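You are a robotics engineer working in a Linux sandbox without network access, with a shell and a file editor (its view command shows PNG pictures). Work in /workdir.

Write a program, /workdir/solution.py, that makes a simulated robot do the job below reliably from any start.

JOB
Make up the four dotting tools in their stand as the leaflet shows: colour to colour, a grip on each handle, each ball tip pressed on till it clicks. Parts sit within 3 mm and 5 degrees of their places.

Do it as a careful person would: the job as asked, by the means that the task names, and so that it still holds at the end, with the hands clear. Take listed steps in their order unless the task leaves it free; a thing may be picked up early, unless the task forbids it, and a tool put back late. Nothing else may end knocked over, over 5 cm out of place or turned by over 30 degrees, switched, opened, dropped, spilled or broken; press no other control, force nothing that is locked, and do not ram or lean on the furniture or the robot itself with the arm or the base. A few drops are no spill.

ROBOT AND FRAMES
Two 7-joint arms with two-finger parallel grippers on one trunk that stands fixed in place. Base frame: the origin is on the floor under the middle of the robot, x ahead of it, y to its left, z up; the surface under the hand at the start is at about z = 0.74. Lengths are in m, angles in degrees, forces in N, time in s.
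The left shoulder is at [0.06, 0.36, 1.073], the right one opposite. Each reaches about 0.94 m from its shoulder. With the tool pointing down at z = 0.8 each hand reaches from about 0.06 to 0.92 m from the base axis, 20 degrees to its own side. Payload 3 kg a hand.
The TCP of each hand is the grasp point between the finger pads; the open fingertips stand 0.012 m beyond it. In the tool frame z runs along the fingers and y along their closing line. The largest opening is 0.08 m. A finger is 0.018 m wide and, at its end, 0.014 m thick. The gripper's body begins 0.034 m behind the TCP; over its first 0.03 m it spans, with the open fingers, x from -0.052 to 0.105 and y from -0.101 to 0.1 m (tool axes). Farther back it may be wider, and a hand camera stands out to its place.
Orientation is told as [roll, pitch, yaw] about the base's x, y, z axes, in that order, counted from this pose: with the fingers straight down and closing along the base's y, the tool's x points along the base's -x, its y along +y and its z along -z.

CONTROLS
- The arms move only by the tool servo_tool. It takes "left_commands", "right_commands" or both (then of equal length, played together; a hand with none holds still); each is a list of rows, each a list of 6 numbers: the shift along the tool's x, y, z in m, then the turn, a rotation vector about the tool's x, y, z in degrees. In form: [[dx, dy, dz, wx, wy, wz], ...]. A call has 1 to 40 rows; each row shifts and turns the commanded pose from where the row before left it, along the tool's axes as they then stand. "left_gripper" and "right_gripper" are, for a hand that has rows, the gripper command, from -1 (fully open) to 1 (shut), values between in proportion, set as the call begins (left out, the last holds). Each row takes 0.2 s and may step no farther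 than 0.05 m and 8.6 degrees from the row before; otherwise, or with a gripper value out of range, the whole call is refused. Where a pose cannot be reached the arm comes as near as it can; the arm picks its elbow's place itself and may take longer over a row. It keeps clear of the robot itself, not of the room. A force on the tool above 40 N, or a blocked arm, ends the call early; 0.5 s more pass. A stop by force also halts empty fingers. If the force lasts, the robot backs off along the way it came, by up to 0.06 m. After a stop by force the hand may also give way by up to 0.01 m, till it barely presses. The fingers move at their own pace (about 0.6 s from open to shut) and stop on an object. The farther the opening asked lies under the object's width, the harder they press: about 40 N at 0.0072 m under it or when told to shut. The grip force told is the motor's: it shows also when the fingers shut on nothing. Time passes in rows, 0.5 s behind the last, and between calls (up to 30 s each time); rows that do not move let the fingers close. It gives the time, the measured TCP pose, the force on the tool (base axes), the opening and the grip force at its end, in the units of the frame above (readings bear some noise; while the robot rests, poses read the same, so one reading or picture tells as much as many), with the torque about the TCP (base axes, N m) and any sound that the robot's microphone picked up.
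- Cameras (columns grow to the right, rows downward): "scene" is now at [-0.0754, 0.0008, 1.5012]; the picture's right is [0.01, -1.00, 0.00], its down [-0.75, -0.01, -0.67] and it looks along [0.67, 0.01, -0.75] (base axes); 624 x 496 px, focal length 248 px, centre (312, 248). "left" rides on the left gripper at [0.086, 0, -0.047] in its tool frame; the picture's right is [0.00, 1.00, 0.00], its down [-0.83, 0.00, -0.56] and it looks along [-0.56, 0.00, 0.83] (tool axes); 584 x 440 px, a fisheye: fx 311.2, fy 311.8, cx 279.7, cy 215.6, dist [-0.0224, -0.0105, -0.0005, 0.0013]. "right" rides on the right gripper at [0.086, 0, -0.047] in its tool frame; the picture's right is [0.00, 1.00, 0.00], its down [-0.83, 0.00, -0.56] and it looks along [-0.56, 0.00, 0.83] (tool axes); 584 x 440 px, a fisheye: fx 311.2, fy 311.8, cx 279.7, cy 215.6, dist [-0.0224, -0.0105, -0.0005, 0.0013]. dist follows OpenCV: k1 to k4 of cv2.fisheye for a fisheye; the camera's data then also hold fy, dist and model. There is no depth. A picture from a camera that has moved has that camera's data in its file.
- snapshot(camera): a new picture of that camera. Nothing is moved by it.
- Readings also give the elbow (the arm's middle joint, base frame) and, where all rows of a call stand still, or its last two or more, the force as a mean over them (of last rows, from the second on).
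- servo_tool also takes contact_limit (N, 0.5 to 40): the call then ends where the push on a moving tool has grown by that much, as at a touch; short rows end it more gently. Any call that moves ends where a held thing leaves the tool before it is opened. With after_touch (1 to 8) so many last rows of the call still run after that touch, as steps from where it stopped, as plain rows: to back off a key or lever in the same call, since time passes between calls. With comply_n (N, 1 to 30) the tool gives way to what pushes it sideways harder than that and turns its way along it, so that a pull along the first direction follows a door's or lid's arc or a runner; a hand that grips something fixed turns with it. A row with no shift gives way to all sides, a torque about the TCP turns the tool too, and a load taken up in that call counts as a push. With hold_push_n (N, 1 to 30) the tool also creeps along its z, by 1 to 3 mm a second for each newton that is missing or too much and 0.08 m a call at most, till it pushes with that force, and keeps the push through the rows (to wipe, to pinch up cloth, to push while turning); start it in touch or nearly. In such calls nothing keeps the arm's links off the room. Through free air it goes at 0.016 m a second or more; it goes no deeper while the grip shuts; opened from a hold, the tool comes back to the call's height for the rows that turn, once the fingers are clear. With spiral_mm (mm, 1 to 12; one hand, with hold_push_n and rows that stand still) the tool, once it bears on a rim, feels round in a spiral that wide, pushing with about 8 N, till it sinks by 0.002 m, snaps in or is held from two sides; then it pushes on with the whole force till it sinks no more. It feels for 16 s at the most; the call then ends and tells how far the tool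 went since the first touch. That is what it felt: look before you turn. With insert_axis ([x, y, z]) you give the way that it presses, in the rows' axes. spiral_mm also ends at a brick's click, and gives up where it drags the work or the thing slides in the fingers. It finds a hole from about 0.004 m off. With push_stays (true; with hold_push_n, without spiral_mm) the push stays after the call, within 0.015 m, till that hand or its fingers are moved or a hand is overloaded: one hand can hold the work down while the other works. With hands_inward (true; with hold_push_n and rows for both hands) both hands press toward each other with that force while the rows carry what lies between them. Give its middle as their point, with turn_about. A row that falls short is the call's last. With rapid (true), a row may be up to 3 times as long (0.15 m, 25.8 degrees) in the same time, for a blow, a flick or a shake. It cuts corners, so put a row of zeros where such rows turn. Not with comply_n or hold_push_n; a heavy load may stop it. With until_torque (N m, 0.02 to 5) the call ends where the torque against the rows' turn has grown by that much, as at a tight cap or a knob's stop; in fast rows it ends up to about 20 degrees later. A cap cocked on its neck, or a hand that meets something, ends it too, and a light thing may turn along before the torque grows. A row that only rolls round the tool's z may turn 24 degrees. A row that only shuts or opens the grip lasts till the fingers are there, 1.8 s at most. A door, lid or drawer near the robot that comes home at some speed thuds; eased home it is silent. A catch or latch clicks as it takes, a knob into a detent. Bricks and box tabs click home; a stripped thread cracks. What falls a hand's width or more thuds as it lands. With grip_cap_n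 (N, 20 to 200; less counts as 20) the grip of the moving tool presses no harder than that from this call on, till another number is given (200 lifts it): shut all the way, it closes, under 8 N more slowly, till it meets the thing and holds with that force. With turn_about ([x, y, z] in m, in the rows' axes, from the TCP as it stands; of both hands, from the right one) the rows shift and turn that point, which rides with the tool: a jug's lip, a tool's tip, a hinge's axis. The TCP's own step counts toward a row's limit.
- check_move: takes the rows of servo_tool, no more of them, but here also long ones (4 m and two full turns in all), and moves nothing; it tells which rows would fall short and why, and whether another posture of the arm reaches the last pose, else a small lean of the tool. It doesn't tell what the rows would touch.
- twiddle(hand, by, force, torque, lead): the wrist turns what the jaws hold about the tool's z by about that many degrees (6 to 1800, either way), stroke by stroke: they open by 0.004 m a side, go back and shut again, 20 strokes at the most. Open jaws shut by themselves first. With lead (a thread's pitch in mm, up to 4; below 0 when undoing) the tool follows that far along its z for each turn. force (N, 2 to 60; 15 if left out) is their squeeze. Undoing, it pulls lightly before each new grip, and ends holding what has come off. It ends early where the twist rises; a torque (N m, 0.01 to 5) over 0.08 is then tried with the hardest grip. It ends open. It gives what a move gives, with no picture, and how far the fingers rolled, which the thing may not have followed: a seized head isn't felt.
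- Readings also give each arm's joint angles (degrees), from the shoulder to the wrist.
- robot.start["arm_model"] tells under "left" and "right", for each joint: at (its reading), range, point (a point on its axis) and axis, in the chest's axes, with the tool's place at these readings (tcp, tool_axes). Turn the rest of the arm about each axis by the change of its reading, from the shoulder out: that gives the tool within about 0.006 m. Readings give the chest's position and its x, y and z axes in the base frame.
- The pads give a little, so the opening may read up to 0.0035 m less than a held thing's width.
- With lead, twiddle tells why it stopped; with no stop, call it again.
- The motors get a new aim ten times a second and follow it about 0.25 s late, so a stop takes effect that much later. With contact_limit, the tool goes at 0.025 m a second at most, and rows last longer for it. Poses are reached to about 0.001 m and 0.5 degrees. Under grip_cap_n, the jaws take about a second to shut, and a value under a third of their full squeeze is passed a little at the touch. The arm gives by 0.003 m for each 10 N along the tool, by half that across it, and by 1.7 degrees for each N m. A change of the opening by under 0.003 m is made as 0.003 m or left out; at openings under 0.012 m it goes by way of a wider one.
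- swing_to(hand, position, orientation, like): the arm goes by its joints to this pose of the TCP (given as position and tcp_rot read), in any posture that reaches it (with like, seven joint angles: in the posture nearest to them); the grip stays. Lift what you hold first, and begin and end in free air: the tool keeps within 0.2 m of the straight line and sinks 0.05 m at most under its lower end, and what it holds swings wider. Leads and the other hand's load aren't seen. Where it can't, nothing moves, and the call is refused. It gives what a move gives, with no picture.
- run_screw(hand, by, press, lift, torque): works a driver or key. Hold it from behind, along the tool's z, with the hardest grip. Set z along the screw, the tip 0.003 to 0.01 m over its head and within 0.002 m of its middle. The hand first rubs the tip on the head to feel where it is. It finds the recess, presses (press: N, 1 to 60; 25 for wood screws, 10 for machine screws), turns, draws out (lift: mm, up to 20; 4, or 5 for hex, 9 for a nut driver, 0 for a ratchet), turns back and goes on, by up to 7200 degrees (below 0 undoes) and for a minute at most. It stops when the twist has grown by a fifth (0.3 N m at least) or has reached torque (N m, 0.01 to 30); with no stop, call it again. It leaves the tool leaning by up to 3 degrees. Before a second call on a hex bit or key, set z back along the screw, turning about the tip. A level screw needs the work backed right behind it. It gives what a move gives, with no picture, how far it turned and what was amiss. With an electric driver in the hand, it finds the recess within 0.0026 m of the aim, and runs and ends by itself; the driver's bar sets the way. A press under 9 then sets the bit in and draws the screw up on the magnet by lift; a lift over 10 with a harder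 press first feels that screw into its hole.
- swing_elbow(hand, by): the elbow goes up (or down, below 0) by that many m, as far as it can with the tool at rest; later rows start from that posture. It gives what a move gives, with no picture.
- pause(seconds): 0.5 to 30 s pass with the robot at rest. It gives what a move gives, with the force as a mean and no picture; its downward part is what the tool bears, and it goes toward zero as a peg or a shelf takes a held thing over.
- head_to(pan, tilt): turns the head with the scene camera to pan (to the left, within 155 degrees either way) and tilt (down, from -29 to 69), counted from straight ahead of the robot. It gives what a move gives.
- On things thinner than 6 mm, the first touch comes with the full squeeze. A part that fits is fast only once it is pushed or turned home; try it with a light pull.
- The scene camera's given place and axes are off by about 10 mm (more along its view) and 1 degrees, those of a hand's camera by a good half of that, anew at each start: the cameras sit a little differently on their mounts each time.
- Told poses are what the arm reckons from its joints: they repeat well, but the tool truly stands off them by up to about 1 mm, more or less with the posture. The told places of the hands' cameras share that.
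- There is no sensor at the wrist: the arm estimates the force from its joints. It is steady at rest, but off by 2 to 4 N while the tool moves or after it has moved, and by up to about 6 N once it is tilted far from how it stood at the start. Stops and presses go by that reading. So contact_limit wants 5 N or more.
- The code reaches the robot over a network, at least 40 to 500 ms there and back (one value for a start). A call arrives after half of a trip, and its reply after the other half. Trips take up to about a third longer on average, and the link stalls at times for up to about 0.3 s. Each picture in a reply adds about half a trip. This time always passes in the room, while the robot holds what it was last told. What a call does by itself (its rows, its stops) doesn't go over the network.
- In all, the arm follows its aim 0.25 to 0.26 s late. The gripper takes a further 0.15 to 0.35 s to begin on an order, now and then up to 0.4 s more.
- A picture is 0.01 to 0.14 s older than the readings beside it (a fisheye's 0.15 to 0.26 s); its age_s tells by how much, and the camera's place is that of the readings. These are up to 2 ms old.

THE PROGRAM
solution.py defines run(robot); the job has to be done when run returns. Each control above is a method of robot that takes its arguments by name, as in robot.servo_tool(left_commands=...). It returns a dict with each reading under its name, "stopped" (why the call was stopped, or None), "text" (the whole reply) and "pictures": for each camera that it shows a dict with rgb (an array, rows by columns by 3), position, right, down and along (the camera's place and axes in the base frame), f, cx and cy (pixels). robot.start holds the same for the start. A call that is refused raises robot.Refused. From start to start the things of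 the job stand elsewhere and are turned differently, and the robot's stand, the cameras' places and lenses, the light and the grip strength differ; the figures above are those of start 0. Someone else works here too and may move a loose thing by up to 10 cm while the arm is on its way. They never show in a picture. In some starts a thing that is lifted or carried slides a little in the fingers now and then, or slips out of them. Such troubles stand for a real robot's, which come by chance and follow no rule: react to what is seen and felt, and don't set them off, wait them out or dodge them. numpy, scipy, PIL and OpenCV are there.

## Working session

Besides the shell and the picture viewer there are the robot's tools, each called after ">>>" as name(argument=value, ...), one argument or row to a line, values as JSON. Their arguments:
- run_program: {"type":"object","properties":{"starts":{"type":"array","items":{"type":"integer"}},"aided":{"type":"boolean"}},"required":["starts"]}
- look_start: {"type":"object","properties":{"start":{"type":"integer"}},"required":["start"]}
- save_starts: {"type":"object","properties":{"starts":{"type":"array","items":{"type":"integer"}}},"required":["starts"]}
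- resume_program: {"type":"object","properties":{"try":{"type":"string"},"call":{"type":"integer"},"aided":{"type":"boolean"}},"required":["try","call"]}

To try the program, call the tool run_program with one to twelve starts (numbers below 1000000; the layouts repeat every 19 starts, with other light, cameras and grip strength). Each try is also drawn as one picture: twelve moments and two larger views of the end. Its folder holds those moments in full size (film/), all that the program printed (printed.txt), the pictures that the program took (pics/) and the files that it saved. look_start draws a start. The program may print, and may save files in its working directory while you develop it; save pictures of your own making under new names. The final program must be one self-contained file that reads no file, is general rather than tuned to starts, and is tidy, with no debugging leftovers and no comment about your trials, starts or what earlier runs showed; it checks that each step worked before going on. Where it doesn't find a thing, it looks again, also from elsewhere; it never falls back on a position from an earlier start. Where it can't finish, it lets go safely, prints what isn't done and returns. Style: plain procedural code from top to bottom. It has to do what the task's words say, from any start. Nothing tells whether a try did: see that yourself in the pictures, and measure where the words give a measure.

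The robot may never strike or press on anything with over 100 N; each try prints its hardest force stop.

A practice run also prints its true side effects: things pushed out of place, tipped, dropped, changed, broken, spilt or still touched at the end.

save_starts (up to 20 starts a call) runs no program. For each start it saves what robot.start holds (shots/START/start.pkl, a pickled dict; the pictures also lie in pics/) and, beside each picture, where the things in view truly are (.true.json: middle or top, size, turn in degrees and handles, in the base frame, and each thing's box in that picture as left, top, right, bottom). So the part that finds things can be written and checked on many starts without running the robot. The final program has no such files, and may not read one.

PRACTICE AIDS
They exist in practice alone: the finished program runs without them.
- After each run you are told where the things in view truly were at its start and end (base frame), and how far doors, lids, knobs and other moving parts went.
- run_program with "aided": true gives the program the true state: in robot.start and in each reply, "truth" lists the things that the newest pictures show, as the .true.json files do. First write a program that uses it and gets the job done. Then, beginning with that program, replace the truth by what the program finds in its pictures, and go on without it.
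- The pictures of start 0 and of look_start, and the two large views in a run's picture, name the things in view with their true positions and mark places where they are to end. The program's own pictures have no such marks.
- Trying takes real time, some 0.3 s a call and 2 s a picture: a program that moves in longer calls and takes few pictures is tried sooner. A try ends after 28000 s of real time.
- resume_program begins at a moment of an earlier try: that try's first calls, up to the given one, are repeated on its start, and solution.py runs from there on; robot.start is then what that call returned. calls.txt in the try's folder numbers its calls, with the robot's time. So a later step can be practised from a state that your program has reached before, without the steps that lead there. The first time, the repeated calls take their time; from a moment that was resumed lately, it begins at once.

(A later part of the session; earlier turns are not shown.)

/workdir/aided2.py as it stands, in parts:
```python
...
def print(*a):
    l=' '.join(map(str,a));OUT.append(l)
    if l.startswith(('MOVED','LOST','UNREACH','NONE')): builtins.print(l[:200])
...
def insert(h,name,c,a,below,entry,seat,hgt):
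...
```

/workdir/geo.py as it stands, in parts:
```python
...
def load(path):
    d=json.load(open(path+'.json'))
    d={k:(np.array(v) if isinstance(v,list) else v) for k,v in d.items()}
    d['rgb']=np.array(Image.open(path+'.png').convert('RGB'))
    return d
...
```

```bash
cd /workdir && sed -n 41,84p runs/009_start5/out.txt | cut -c1-420; sed -n 95,112p runs/009_start5/calls.txt | cut -c1-200
```

```text
== handle green
PLAN right green (np.float64(1.3684632084114705), 10, (np.float64(0.7017965417448038), np.int64(170), np.float64(0.675), 51, -132, np.float64(0.0214)), (0, 0))
  mv 65.5 left [0.7179 0.2538 0.872 ] [ 0.3  0.2 12.9] e [ 0.4 -0.2  0. ] j [  1  35   9 100  -7  46  26] F [-0.2, -0.3, 2.6] w 0.0295 []
  mv 66.6 left [0.7175 0.2536 0.8072] [ 0.2  0.  13. ] e [ 0.  -0.4  0.2] j [ 2 41  8 99 -8 40 27] F [0.5, -0.3, 1.0] w 0.0295 []
  mv 67.7 left [0.7171 0.2545 0.7732] [ 0.2  0.1 13. ] e [-0.4  0.5 -0.8] j [ 3 45  7 98 -9 37 27] F [-0.7, -0.4, 0.0] w 0.0295 []
  mv 68.9 left [0.7173 0.2537 0.7621] [ 0.2  0.  13. ] e [-0.2 -0.3  0.1] j [ 3 47  7 98 -9 36 28] F [-0.3, -1.2, 1.3] w 0.0295 []
  mv 70.5 left [0.7174 0.2541 0.7623] [-0.1  0.1 12.9] e [-0.1  0.1  0.3] j [ 2 47  7 98 -8 36 27] F [-0.5, -1.0, 1.8] w 0.0115 []
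INHAND grasp left green tool handle [-17.1   0.1   3.3] tilt 90 yaw 103.0 w 0.0115 [0.734, 0.258, 0.759]
  mv 71.6 left [0.717  0.2542 0.812 ] [-0.1  0.1 12.9] e [-0.5  0.2  0. ] j [  2  41   8 100  -8  40  27] F [-0.7, 0.7, 0.6] w 0.0115 []
INHAND lift left green tool handle [-17.4  -0.1   4. ] tilt 90 yaw 103.0 w 0.0115 [0.734, 0.258, 0.808]
  mv 78.1 right [ 0.6009 -0.1139  1.0427] [45.3  7.1  6.9] e [-0.1 -0.8 -0.4] j [ -9  12  23 114  47  64 -15] F [-0.8, 0.6, 0.0] w 0.0305 []
  mv 82.3 left [6.014e-01 2.000e-04 9.300e-01] [  0.1 -45.2 -90. ] e [0.4 0.2 0. ] j [-35  52  67 120  -8  20 -68] F [-0.6, 1.2, 2.1] w 0.0115 []
INHAND carried left green tool handle [-16.4  -0.4   3.7] tilt 45 yaw 3.0 w 0.0115 [0.601, -0.014, 0.939]
  mv 83.5 right [ 0.6012 -0.074   0.9992] [45.3  7.1  7.1] e [ 0.2 -0.2  0.4] j [ -6  18  25 114  47  57 -15] F [-2.2, 1.6, 1.3] w 0.0305 []
  mv 85.0 right [ 0.6003 -0.0344  0.9599] [45.3  7.1  7.1] e [-0.7  0.5  0. ] j [ -2  24  26 112  48  51 -15] F [0.2, 0.5, 0.9] w 0.0305 []
  mv 86.8 right [ 0.6004 -0.0347  0.9599] [45.2  7.1  7. ] e [-0.4  0.   0. ] j [ -2  24  26 112  48  51 -15] F [0.4, 0.4, 0.9] w 0.0085 []
  mv 88.3 left [ 0.6013 -0.      0.93  ] [ -0.1 -45.1 -89.8] e [ 0.2 -0.   0. ] j [-35  52  67 120  -8  20 -68] F [-0.6, 0.4, 1.2] w 0.0345 []
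  mv 89.3 left [0.6009 0.0422 0.9724] [  0.2 -45.  -90.3] e [-0.1 -0.2 -0. ] j [-46  49  74 123  -7  25 -69] F [-0.8, -0.4, -0.2] w 0.0345 []
INHAND taken right green tool handle [-5.6 -0.1 28.7] tilt 45 yaw 3.0 w 0.0085 [0.601, -0.014, 0.939]
  mv 92.7 left [0.5999 0.4195 0.981 ] [ 0.1 -0.1  0.1] e [-0.1 -0.5  1. ] j [-46   7  40 126  -6  49  -2] F [-0.7, 0.0, 1.5] w 0.0345 []
  mv 98.3 right [0.7314 0.0515 0.8934] [ -0.2  10.  170.2] e [0.1 0.8 0.4] j [  13   56   32   66  -38   59 -120] F [-1.7, -2.4, 0.9] w 0.0085 []
INHAND above right green tool handle [-5.4  0.7 28.9] tilt 0 yaw 175.0 w 0.0085 [0.731, 0.051, 0.864]
  mv 99.4 right [0.7314 0.0509 0.8728] [ -0.2  10.  170.1] e [0.1 0.2 0.4] j [  13   58   31   67  -39   57 -120] F [-0.4, -1.0, 0.4] w 0.0085 []
INHAND near right green tool handle [-5.4  0.1 28.3] tilt 0 yaw 175.0 w 0.0085 [0.731, 0.051, 0.844]
  mv 100.5 right [0.7311 0.0511 0.8593] [ -0.2  10.  170.2] e [-0.2  0.4 -1.1] j [  14   59   30   66  -39   56 -120] F [0.4, -1.6, 0.6] w 0.0085 []
  mv 102.9 right [0.7311 0.0505 0.8292] [ -0.2  10.2 170.1] e [-0.1 -0.3  2.8] j [  14   62   29   66  -40   54 -119] F [-0.3, -3.5, 4.3] w 0.0085 []
DEPTH green tool handle -0.2
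INHAND seated right green tool handle [-5.4 -0.4 28.7] tilt 1 yaw 175.0 w 0.0085 [0.731, 0.051, 0.8]
  mv 105.1 right [0.7311 0.0505 0.8292] [ -0.2  10.3 170.1] e [-0.1 -0.3  2.8] j [  14   62   29   66  -40   54 -119] F [-1.7, -2.6, -0.1] w 0.0305 []
  mv 106.1 right [0.7308 0.0505 0.8862] [-1.000e-01  9.800e+00  1.696e+02] e [-0.4 -0.2 -0.9] j [  13   57   31   67  -38   58 -120] F [-1.4, -0.1, -1.1] w 0.0305 []
DONE green tool handle {'name': 'green tool handle', 'centre': [0.732, 0.051, 0.8], 'size': [0.013, 0.013, 0.101], 'yaw': 175.0, 'tilt': 0, 'foot_top_z': [0.75, 0.851]}
== handle yellow
PLAN right yellow (np.float64(0.014986735957440735), 0, (np.float64(0.014986735957440735), np.int64(32), np.float64(0.663), 56, 3, np.float64(0.0182)), (0, 0))
  mv 108.4 left [0.7033 0.2467 0.9391] [-0.2  0.4 10.7] e [-24.2  40.7  67.1] j [-20  31  35 101 -21  54  34] F [-0.1, 0.1, 1.0] w 0.0295 ['stopped in row 8 (left hand): the force on the tool passed its limit at 40 N (the readings']
  mv 109.5 left [0.7069 0.2439 0.9267] [-0.8  0.1 10.9] e [-20.6  37.9 119.7] j [-20  33  34 101 -21  53  34] F [-1.0, 0.7, 1.1] w 0.0295 ['stopped in row 2 (left hand): the force on the tool passed its limit at 40 N (the readings']
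  mv 110.7 left [0.7103 0.2426 0.9105] [-1.5  0.2 11.1] e [-17.2  36.6 136.5] j [-19  35  33 101 -22  51  34] F [0.8, 0.0, 0.1] w 0.0295 ['stopped in row 2 (left hand): the force on the tool passed its limit at 40 N (the readings']
  mv 112.2 left [0.7122 0.2403 0.897 ] [-1.3  0.1 11.2] e [-15.3  34.3 135. ] j [-18  36  32 100 -22  50  35] F [-0.4, 2.5, 1.0] w 0.0295 ['stopped in row 5 (left hand): the force on the tool changed by as much as was asked (hand ']
  mv 113.8 left [0.7125 0.2401 0.8975] [-1.1  0.  11.2] e [ 0.3 -0.2  0.5] j [-18  36  32 100 -23  50  35] F [-0.3, 3.2, 0.6] w 0.0 []
INHAND grasp left yellow tool handle [-26.  -33.2 140.2] tilt 90 yaw 103.0 w 0.0 [0.745, 0.21, 0.758]
LOST handle yellow
  mv 119.4 left [0.599  0.4191 0.9815] [0.5 0.  0.1] e [-1.  -0.9  1.5] j [-40   6  34 126  -5  49  -2] F [0.7, -0.7, 0.9] w 0.0 []
  mv 125.1 right [ 0.599  -0.4284  0.9751] [-0.4  0.3 -0.7] e [-1.  -8.4 -4.9] j [-14   6   7 126  -2  48  -5] F [0.2, -0.5, 0.3] w 0.0305 []
[('tool stand', [0.701, 0.055, 0.759], 0), ('red tool handle', [0.713, 0.355, 0.758], 90), ('grey finger grip', [0.595, -0.162, 0.76], 0), ('yellow tool handle', [0.745, 0.21, 0.758], 90), ('grey finger grip', [0.605, -0.211, 0.76], 0), ('green tool handle', [0.732, 0.051, 0.8], 0), ('grey finger grip', [0.614, -0.26, 0.76], 0), ('blue tool handle', [0.788, 0.031, 0.8], 0), ('grey finger grip', [0.624, -0.309, 0.76],
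[('tool stand', [0.701, 0.055, 0.759], 0), ('red tool handle', [0.713, 0.355, 0.758], 90), ('grey finger grip', [0.595, -0.162, 0.76], 0), ('yellow tool handle', [0.745, 0.21, 0.758], 90), ('grey finger grip', [0.605, -0.211, 0.76], 0), ('green tool handle', [0.732, 0.051, 0.8], 0), ('grey finger grip', [0.614, -0.26, 0.76], 0), ('blue tool handle', [0.788, 0.031, 0.8], 0), ('grey finger grip', [0.624, -0.309, 0.76],
95 127.5 s snapshot
96 128.7 s servo_tool
97 128.8 s snapshot
98 129.6 s servo_tool
99 130.8 s servo_tool
100 132.4 s servo_tool
101 132.5 s snapshot
102 133.7 s servo_tool
103 133.8 s snapshot
104 136.4 s servo_tool
105 140.8 s servo_tool
106 140.9 s snapshot
107 142.0 s servo_tool
108 142.1 s snapshot
109 143.5 s servo_tool
110 143.6 s snapshot
111 145.2 s servo_tool
112 146.8 s servo_tool
```

View /workdir/runs/009_start5/film.png

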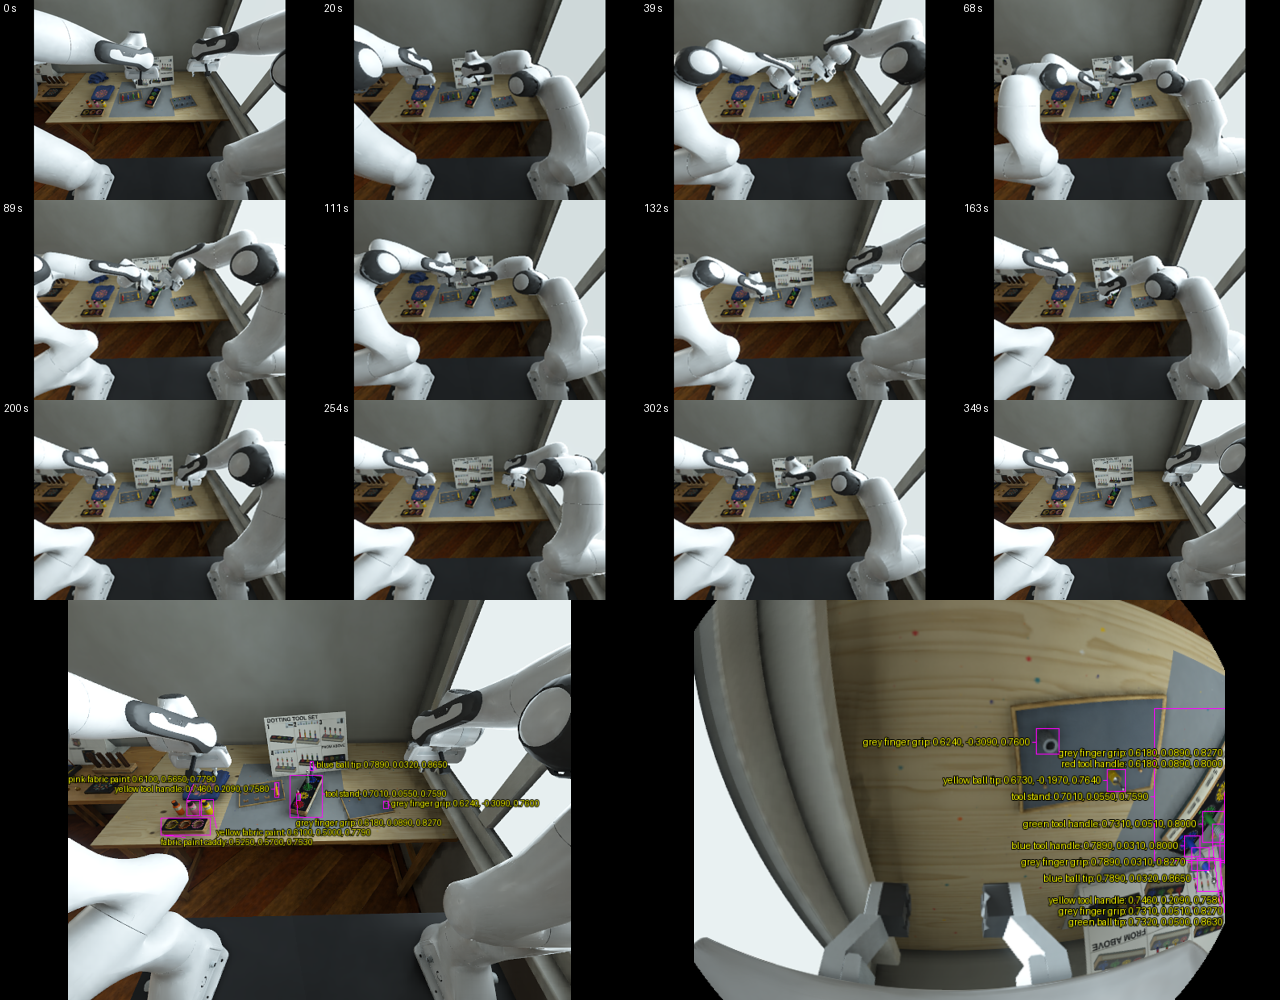

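```bash
cd /workdir && cat > slipcheck.py <<'E'
import glob,re,os,numpy as np
for d in sorted(glob.glob('runs/00[789]*')):
    f=d+'/out.txt' if os.path.exists(d+'/out.txt') else d+'/printed.txt'
    prev=None;out=[]
    for l in open(f):
        m=re.match(r'INHAND (\w+) (\w+) (.*?) \[(.*?)\] tilt (\S+) yaw (\S+) w (\S+)',l)
        if not m: continue
        v=np.array(m[4].split(),float)
        if m[1] in('grasp','taken'): prev=(v,m[1],m[5]);continue
        if np.linalg.norm(v-prev[0])>2.3: out.append((m[1],m[3],np.round(v-prev[0],1).tolist(),m[5]))
        prev=(v,m[1],m[5])
    print(d,out)
E
python3 slipcheck.py
```

```text
runs/007_start17 []
runs/008_start13 []
runs/008_start16 [('above', 'red tool handle', [-1.8, -0.7, -1.3], '0'), ('seated', 'green tool handle', [1.4, -0.4, -3.2], '2')]
runs/008_start2 [('seated', 'yellow tool handle', [1.0, -0.1, -2.7], '2'), ('seated', 'green tool handle', [1.3, 0.7, -2.2], '2')]
runs/008_start9 [('above', 'grey finger grip', [0.4, 1.3, 2.0], '0')]
runs/009_start1 []
runs/009_start1007 []
runs/009_start2008 []
runs/009_start30010 [('near', 'red tool handle', [0.3, 0.5, -2.4], '0')]
runs/009_start4 [('carried', 'green tool handle', [2.6, -1.4, 2.1], '45'), ('seated', 'green tool handle', [-1.3, 0.3, -3.0], '3')]
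runs/009_start40011 [('seated', 'green tool handle', [0.6, 1.6, -1.8], '3'), ('seated', 'blue tool handle', [0.2, 0.9, -2.4], '3')]
runs/009_start5 []
runs/009_start50012 []
runs/009_start6 []
runs/009_start600014 []
runs/009_start700015 [('above', 'blue ball tip', [0.0, 2.4, -0.1], '0')]
runs/009_start800018 []
```

```bash
cd /workdir && grep -E "INHAND.*handle" runs/009_start4/out.txt | cut -c1-130; grep -E "INHAND.*blue ball" runs/009_start700015/out.txt | cut -c1-130; cat runs/*/out.txt runs/00[78]*/printed.txt | grep -E "INHAND (above|near)" | awk '{for(i=1;i<=NF;i++) if($i=="tilt") c[$(i+1)]++} END{for(k in c) print k,c[k]}'
```

```text
INHAND grasp left blue tool handle [-17.9   1.    2.9] tilt 90 yaw 76.0 w 0.0116 [0.705, 0.204, 0.759]
INHAND lift left blue tool handle [-17.6  -0.    3.5] tilt 90 yaw 76.0 w 0.0116 [0.705, 0.203, 0.808]
INHAND carried left blue tool handle [-17.2   0.6   2.7] tilt 45 yaw -3.0 w 0.0116 [0.621, -0.014, 0.941]
INHAND taken right blue tool handle [ 1.1  0.8 30.4] tilt 45 yaw -3.0 w 0.0084 [0.62, -0.013, 0.941]
INHAND above right blue tool handle [ 1.3 -0.3 30.6] tilt 0 yaw 20.0 w 0.0084 [0.744, -0.048, 0.863]
INHAND near right blue tool handle [ 1.2 -0.4 29.9] tilt 0 yaw 21.0 w 0.0084 [0.744, -0.048, 0.844]
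INHAND seated right blue tool handle [ 0.2 -0.4 29.9] tilt 0 yaw 20.0 w 0.0084 [0.745, -0.048, 0.8]
INHAND grasp left green tool handle [-17.9   0.1   3.6] tilt 90 yaw 76.0 w 0.0116 [0.693, 0.155, 0.758]
INHAND lift left green tool handle [-18.2   0.3   2.5] tilt 90 yaw 76.0 w 0.0116 [0.693, 0.155, 0.808]
INHAND carried left green tool handle [-15.6  -1.1   4.6] tilt 45 yaw -6.0 w 0.0116 [0.62, -0.014, 0.939]
INHAND taken right green tool handle [-0.3  1.  28.8] tilt 45 yaw -6.0 w 0.0087 [0.62, -0.014, 0.94]
INHAND above right green tool handle [-0.7 -0.5 29.8] tilt 0 yaw 30.0 w 0.0087 [0.754, -0.107, 0.864]
INHAND near right green tool handle [-0.3 -0.2 29.2] tilt 0 yaw 30.0 w 0.0087 [0.754, -0.107, 0.844]
INHAND seated right green tool handle [-1.6  0.1 26.2] tilt 3 yaw 41.0 w 0.0087 [0.753, -0.109, 0.801]
INHAND grasp left yellow tool handle [-18.2   0.2   2.7] tilt 90 yaw 76.0 w 0.0116 [0.682, 0.107, 0.759]
INHAND lift left yellow tool handle [-17.3   0.9   3.8] tilt 90 yaw 76.0 w 0.0116 [0.681, 0.108, 0.808]
INHAND carried left yellow tool handle [-17.3   0.3   3.6] tilt 45 yaw -6.0 w 0.0116 [0.62, -0.015, 0.94]
INHAND taken right yellow tool handle [ 0.2  1.  30.3] tilt 45 yaw -6.0 w 0.0087 [0.62, -0.013, 0.94]
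INHAND above right yellow tool handle [-0.3 -0.  30.5] tilt 0 yaw 30.0 w 0.0087 [0.762, -0.166, 0.863]
INHAND near right yellow tool handle [-0.1  0.  29.8] tilt 0 yaw 30.0 w 0.0087 [0.762, -0.166, 0.844]
INHAND seated right yellow tool handle [ 0.4 -0.2 30. ] tilt 0 yaw 29.0 w 0.0087 [0.762, -0.167, 0.8]
INHAND grasp left red tool handle [-18.5  -0.1   3. ] tilt 90 yaw 76.0 w 0.0116 [0.717, 0.253, 0.759]
INHAND lift left red tool handle [-18.2  -0.3   3.2] tilt 90 yaw 76.0 w 0.0116 [0.717, 0.253, 0.808]
INHAND carried left red tool handle [-18.3   0.5   2.9] tilt 45 yaw -5.0 w 0.0116 [0.62, -0.015, 0.941]
INHAND taken right red tool handle [-0.5  1.3 29.6] tilt 45 yaw -5.0 w 0.0087 [0.62, -0.014, 0.941]
INHAND above right red tool handle [ 0.1  0.3 30. ] tilt 0 yaw 31.0 w 0.0087 [0.77, -0.226, 0.864]
INHAND near right red tool handle [-0.1 -0.4 29.3] tilt 0 yaw 31.0 w 0.0087 [0.77, -0.226, 0.844]
INHAND seated right red tool handle [-0.  -0.4 29.8] tilt 0 yaw 31.0 w 0.0087 [0.77, -0.226, 0.8]
INHAND grasp right blue ball tip [ 3.5 -0.2 -7.2] tilt 0 yaw 77.0 w 0.0133 [0.741, -0.385, 0.768]
INHAND lift right blue ball tip [ 3.1 -0.9 -6.9] tilt 0 yaw 77.0 w 0.0133 [0.741, -0.386, 0.817]
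INHAND above right blue ball tip [ 3.1  1.5 -7. ] tilt 0 yaw -25.0 w 0.0133 [0.805, 0.081, 0.908]
INHAND near right blue ball tip [ 3.3  0.3 -7.1] tilt 0 yaw -25.0 w 0.0133 [0.805, 0.084, 0.889]
INHAND seated right blue ball tip [ 3.3  0.4 -6.4] tilt 0 yaw -25.0 w 0.0133 [0.805, 0.086, 0.864]
0 374
1 26
2 2
```

```bash
cd /workdir && cat > data.py <<'E'
import pickle,glob,numpy as np,cv2
from PIL import Image,ImageDraw
def log(d): return pickle.load(open(d+'/log.pkl','rb'))
def grid(ims,cols=3,scale=1.0,out='pics/a.png',labels=None):
    ims=[Image.fromarray(np.clip(i,0,255).astype('uint8')).convert('RGB') for i in ims]
    ims=[i.resize((int(i.width*scale),int(i.height*scale)),Image.BICUBIC) for i in ims]
    if labels:
        for i,l in zip(ims,labels): ImageDraw.Draw(i).text((3,3),str(l),fill=(255,255,0))
    w=max(i.width for i in ims);h=max(i.height for i in ims)
    M=Image.new('RGB',(w*cols,h*((len(ims)+cols-1)//cols)))
    for k,i in enumerate(ims): M.paste(i,((k%cols)*w,(k//cols)*h))
    M.save(out)
E
python3 - <<'E'
import sys;sys.path.insert(0,'/workdir')
from data import *
L=log('/workdir/runs/009_start1')
print([ (i,e['tag']) for i,e in enumerate(L[:19])], len(L))
s=[0,1,6,7,9,10,11,12,13,14,15,17]
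grid([L[i]['pic']['rgb'] for i in s],3,0.85,'/workdir/pics/a.png',[L[i]['hand']+' '+L[i]['tag'] for i in s])
E
```

```text
[(0, 'calib'), (1, 'calib'), (2, 'calib'), (3, 'calib'), (4, 'calib'), (5, 'calib'), (6, 'look blue tool handle'), (7, 'look blue tool handle'), (8, 'grasp blue tool handle'), (9, 'lift blue tool handle'), (10, 'carried blue tool handle'), (11, 'hand1 blue tool handle'), (12, 'hand2 blue tool handle'), (13, 'taken blue tool handle'), (14, 'above blue tool handle'), (15, 'near blue tool handle'), (16, 'seated blue tool handle'), (17, 'done blue tool handle'), (18, 'look green tool handle')] 126
```

View /workdir/pics/a.png

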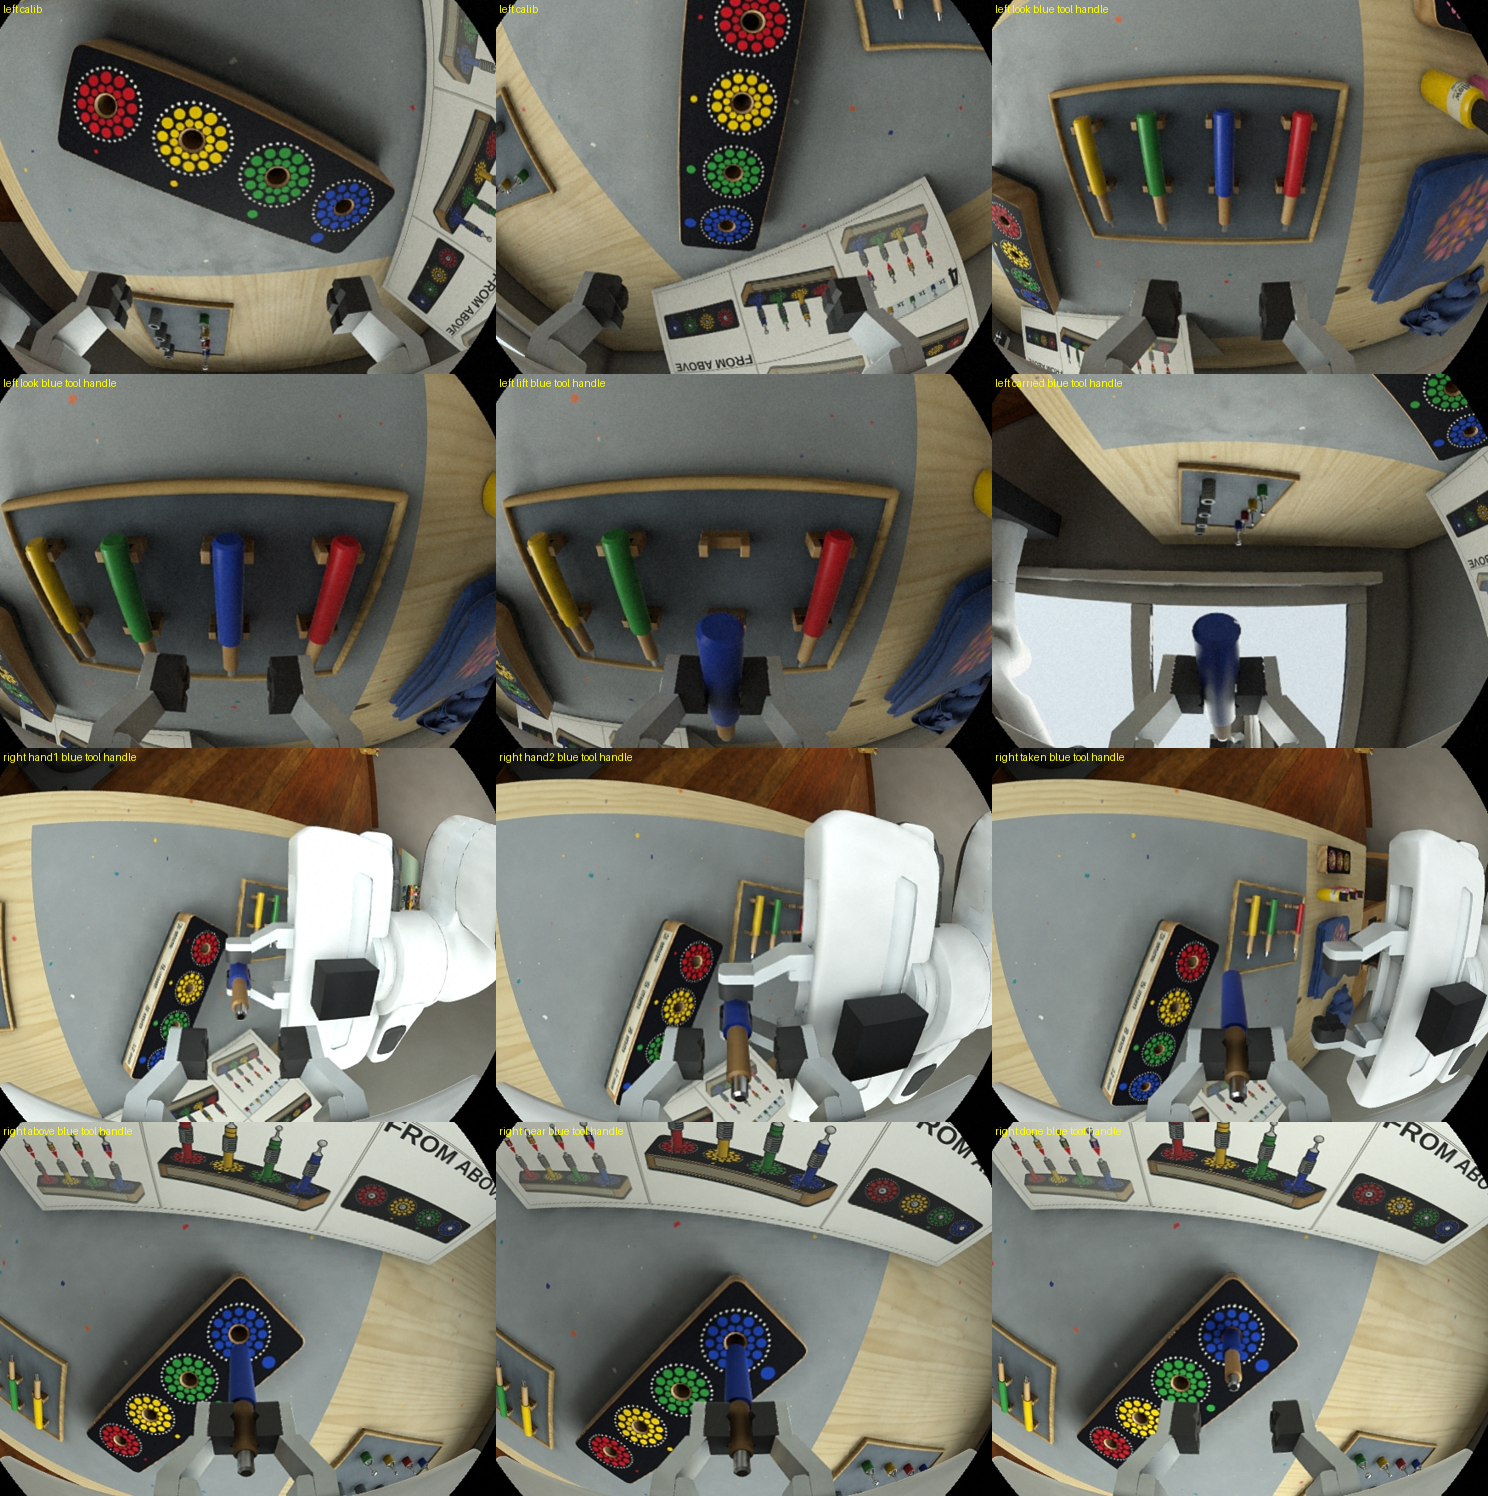

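```bash
cd /workdir && python3 - <<'E'
from data import *
L=log('/workdir/runs/009_start1')
print([ (i,e['tag']) for i,e in enumerate(L) if 54<=i<63 or 90<=i<99])
s=[54,55,56,58,60,62,90,92,94,96,97,98]
grid([L[i]['pic']['rgb'] for i in s],3,0.85,'/workdir/pics/a.png',[L[i]['hand']+' '+L[i]['tag'] for i in s])
E
```

```text
[(54, 'tray grey finger grip'), (55, 'look grey finger grip'), (56, 'look grey finger grip'), (57, 'grasp grey finger grip'), (58, 'lift grey finger grip'), (59, 'above grey finger grip'), (60, 'near grey finger grip'), (61, 'seated grey finger grip'), (62, 'done grey finger grip'), (90, 'tray blue ball tip'), (91, 'look blue ball tip'), (92, 'look blue ball tip'), (93, 'grasp blue ball tip'), (94, 'lift blue ball tip'), (95, 'above blue ball tip'), (96, 'near blue ball tip'), (97, 'seated blue ball tip'), (98, 'done blue ball tip')]
```

View /workdir/pics/a.png

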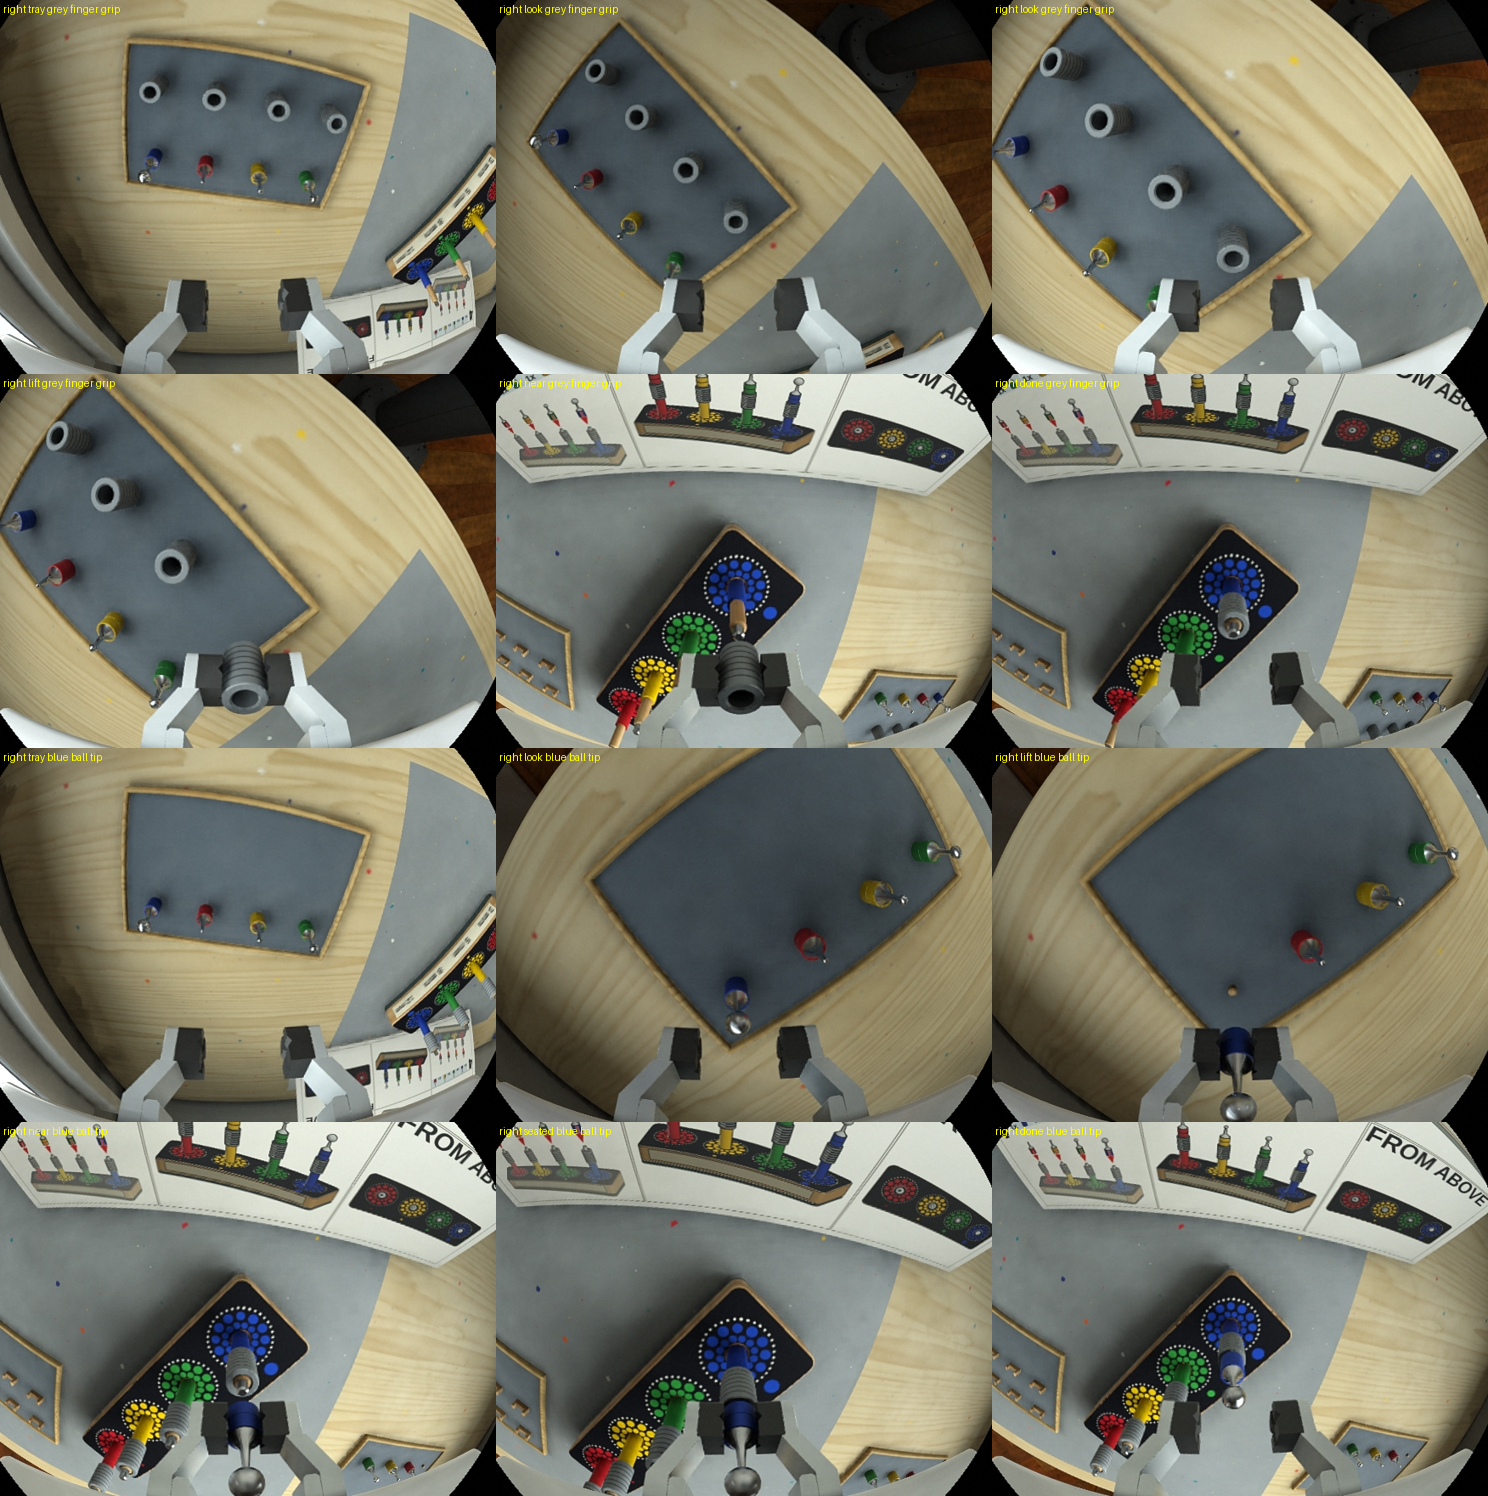

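```bash
cd /workdir && python3 - <<'E'
from data import *
import glob
L=log('/workdir/runs/009_start1')
print({k:v for k,v in L[0]['pic'].items() if k!='rgb'}, L[0]['pose'])
ims=[];lab=[]
for d in sorted(glob.glob('runs/00[789]*')):
    L=log(d)
    for i in (6,54):
        e=L[i] if i==6 else [e for e in L if e['tag'].startswith('tray')][0]
        ims.append(e['pic']['rgb']);lab.append(d[9:]+' '+e['hand'])
grid(ims,6,0.48,labels=lab)
E
```

```text
{'position': array([0.7445, 0.1204, 0.9283]), 'right': array([ 0.9951, -0.0987, -0.0011]), 'down': array([-0.0811, -0.8248,  0.5596]), 'along': array([-0.0562, -0.5568, -0.8287]), 'f': 311.2, 'cx': 279.7, 'cy': 215.6, 'fy': 311.8, 'dist': array([-0.0224, -0.0105, -0.0005,  0.0013]), 'model': 'fisheye', 'age_s': 0.195} {'left': ([0.7354, 0.035, 0.8805], [-0.1, 0.2, -95.8], 0.0799), 'right': ([0.5994, -0.4202, 0.9799], [0.0, 0.0, 0.0], 0.0799)}
```

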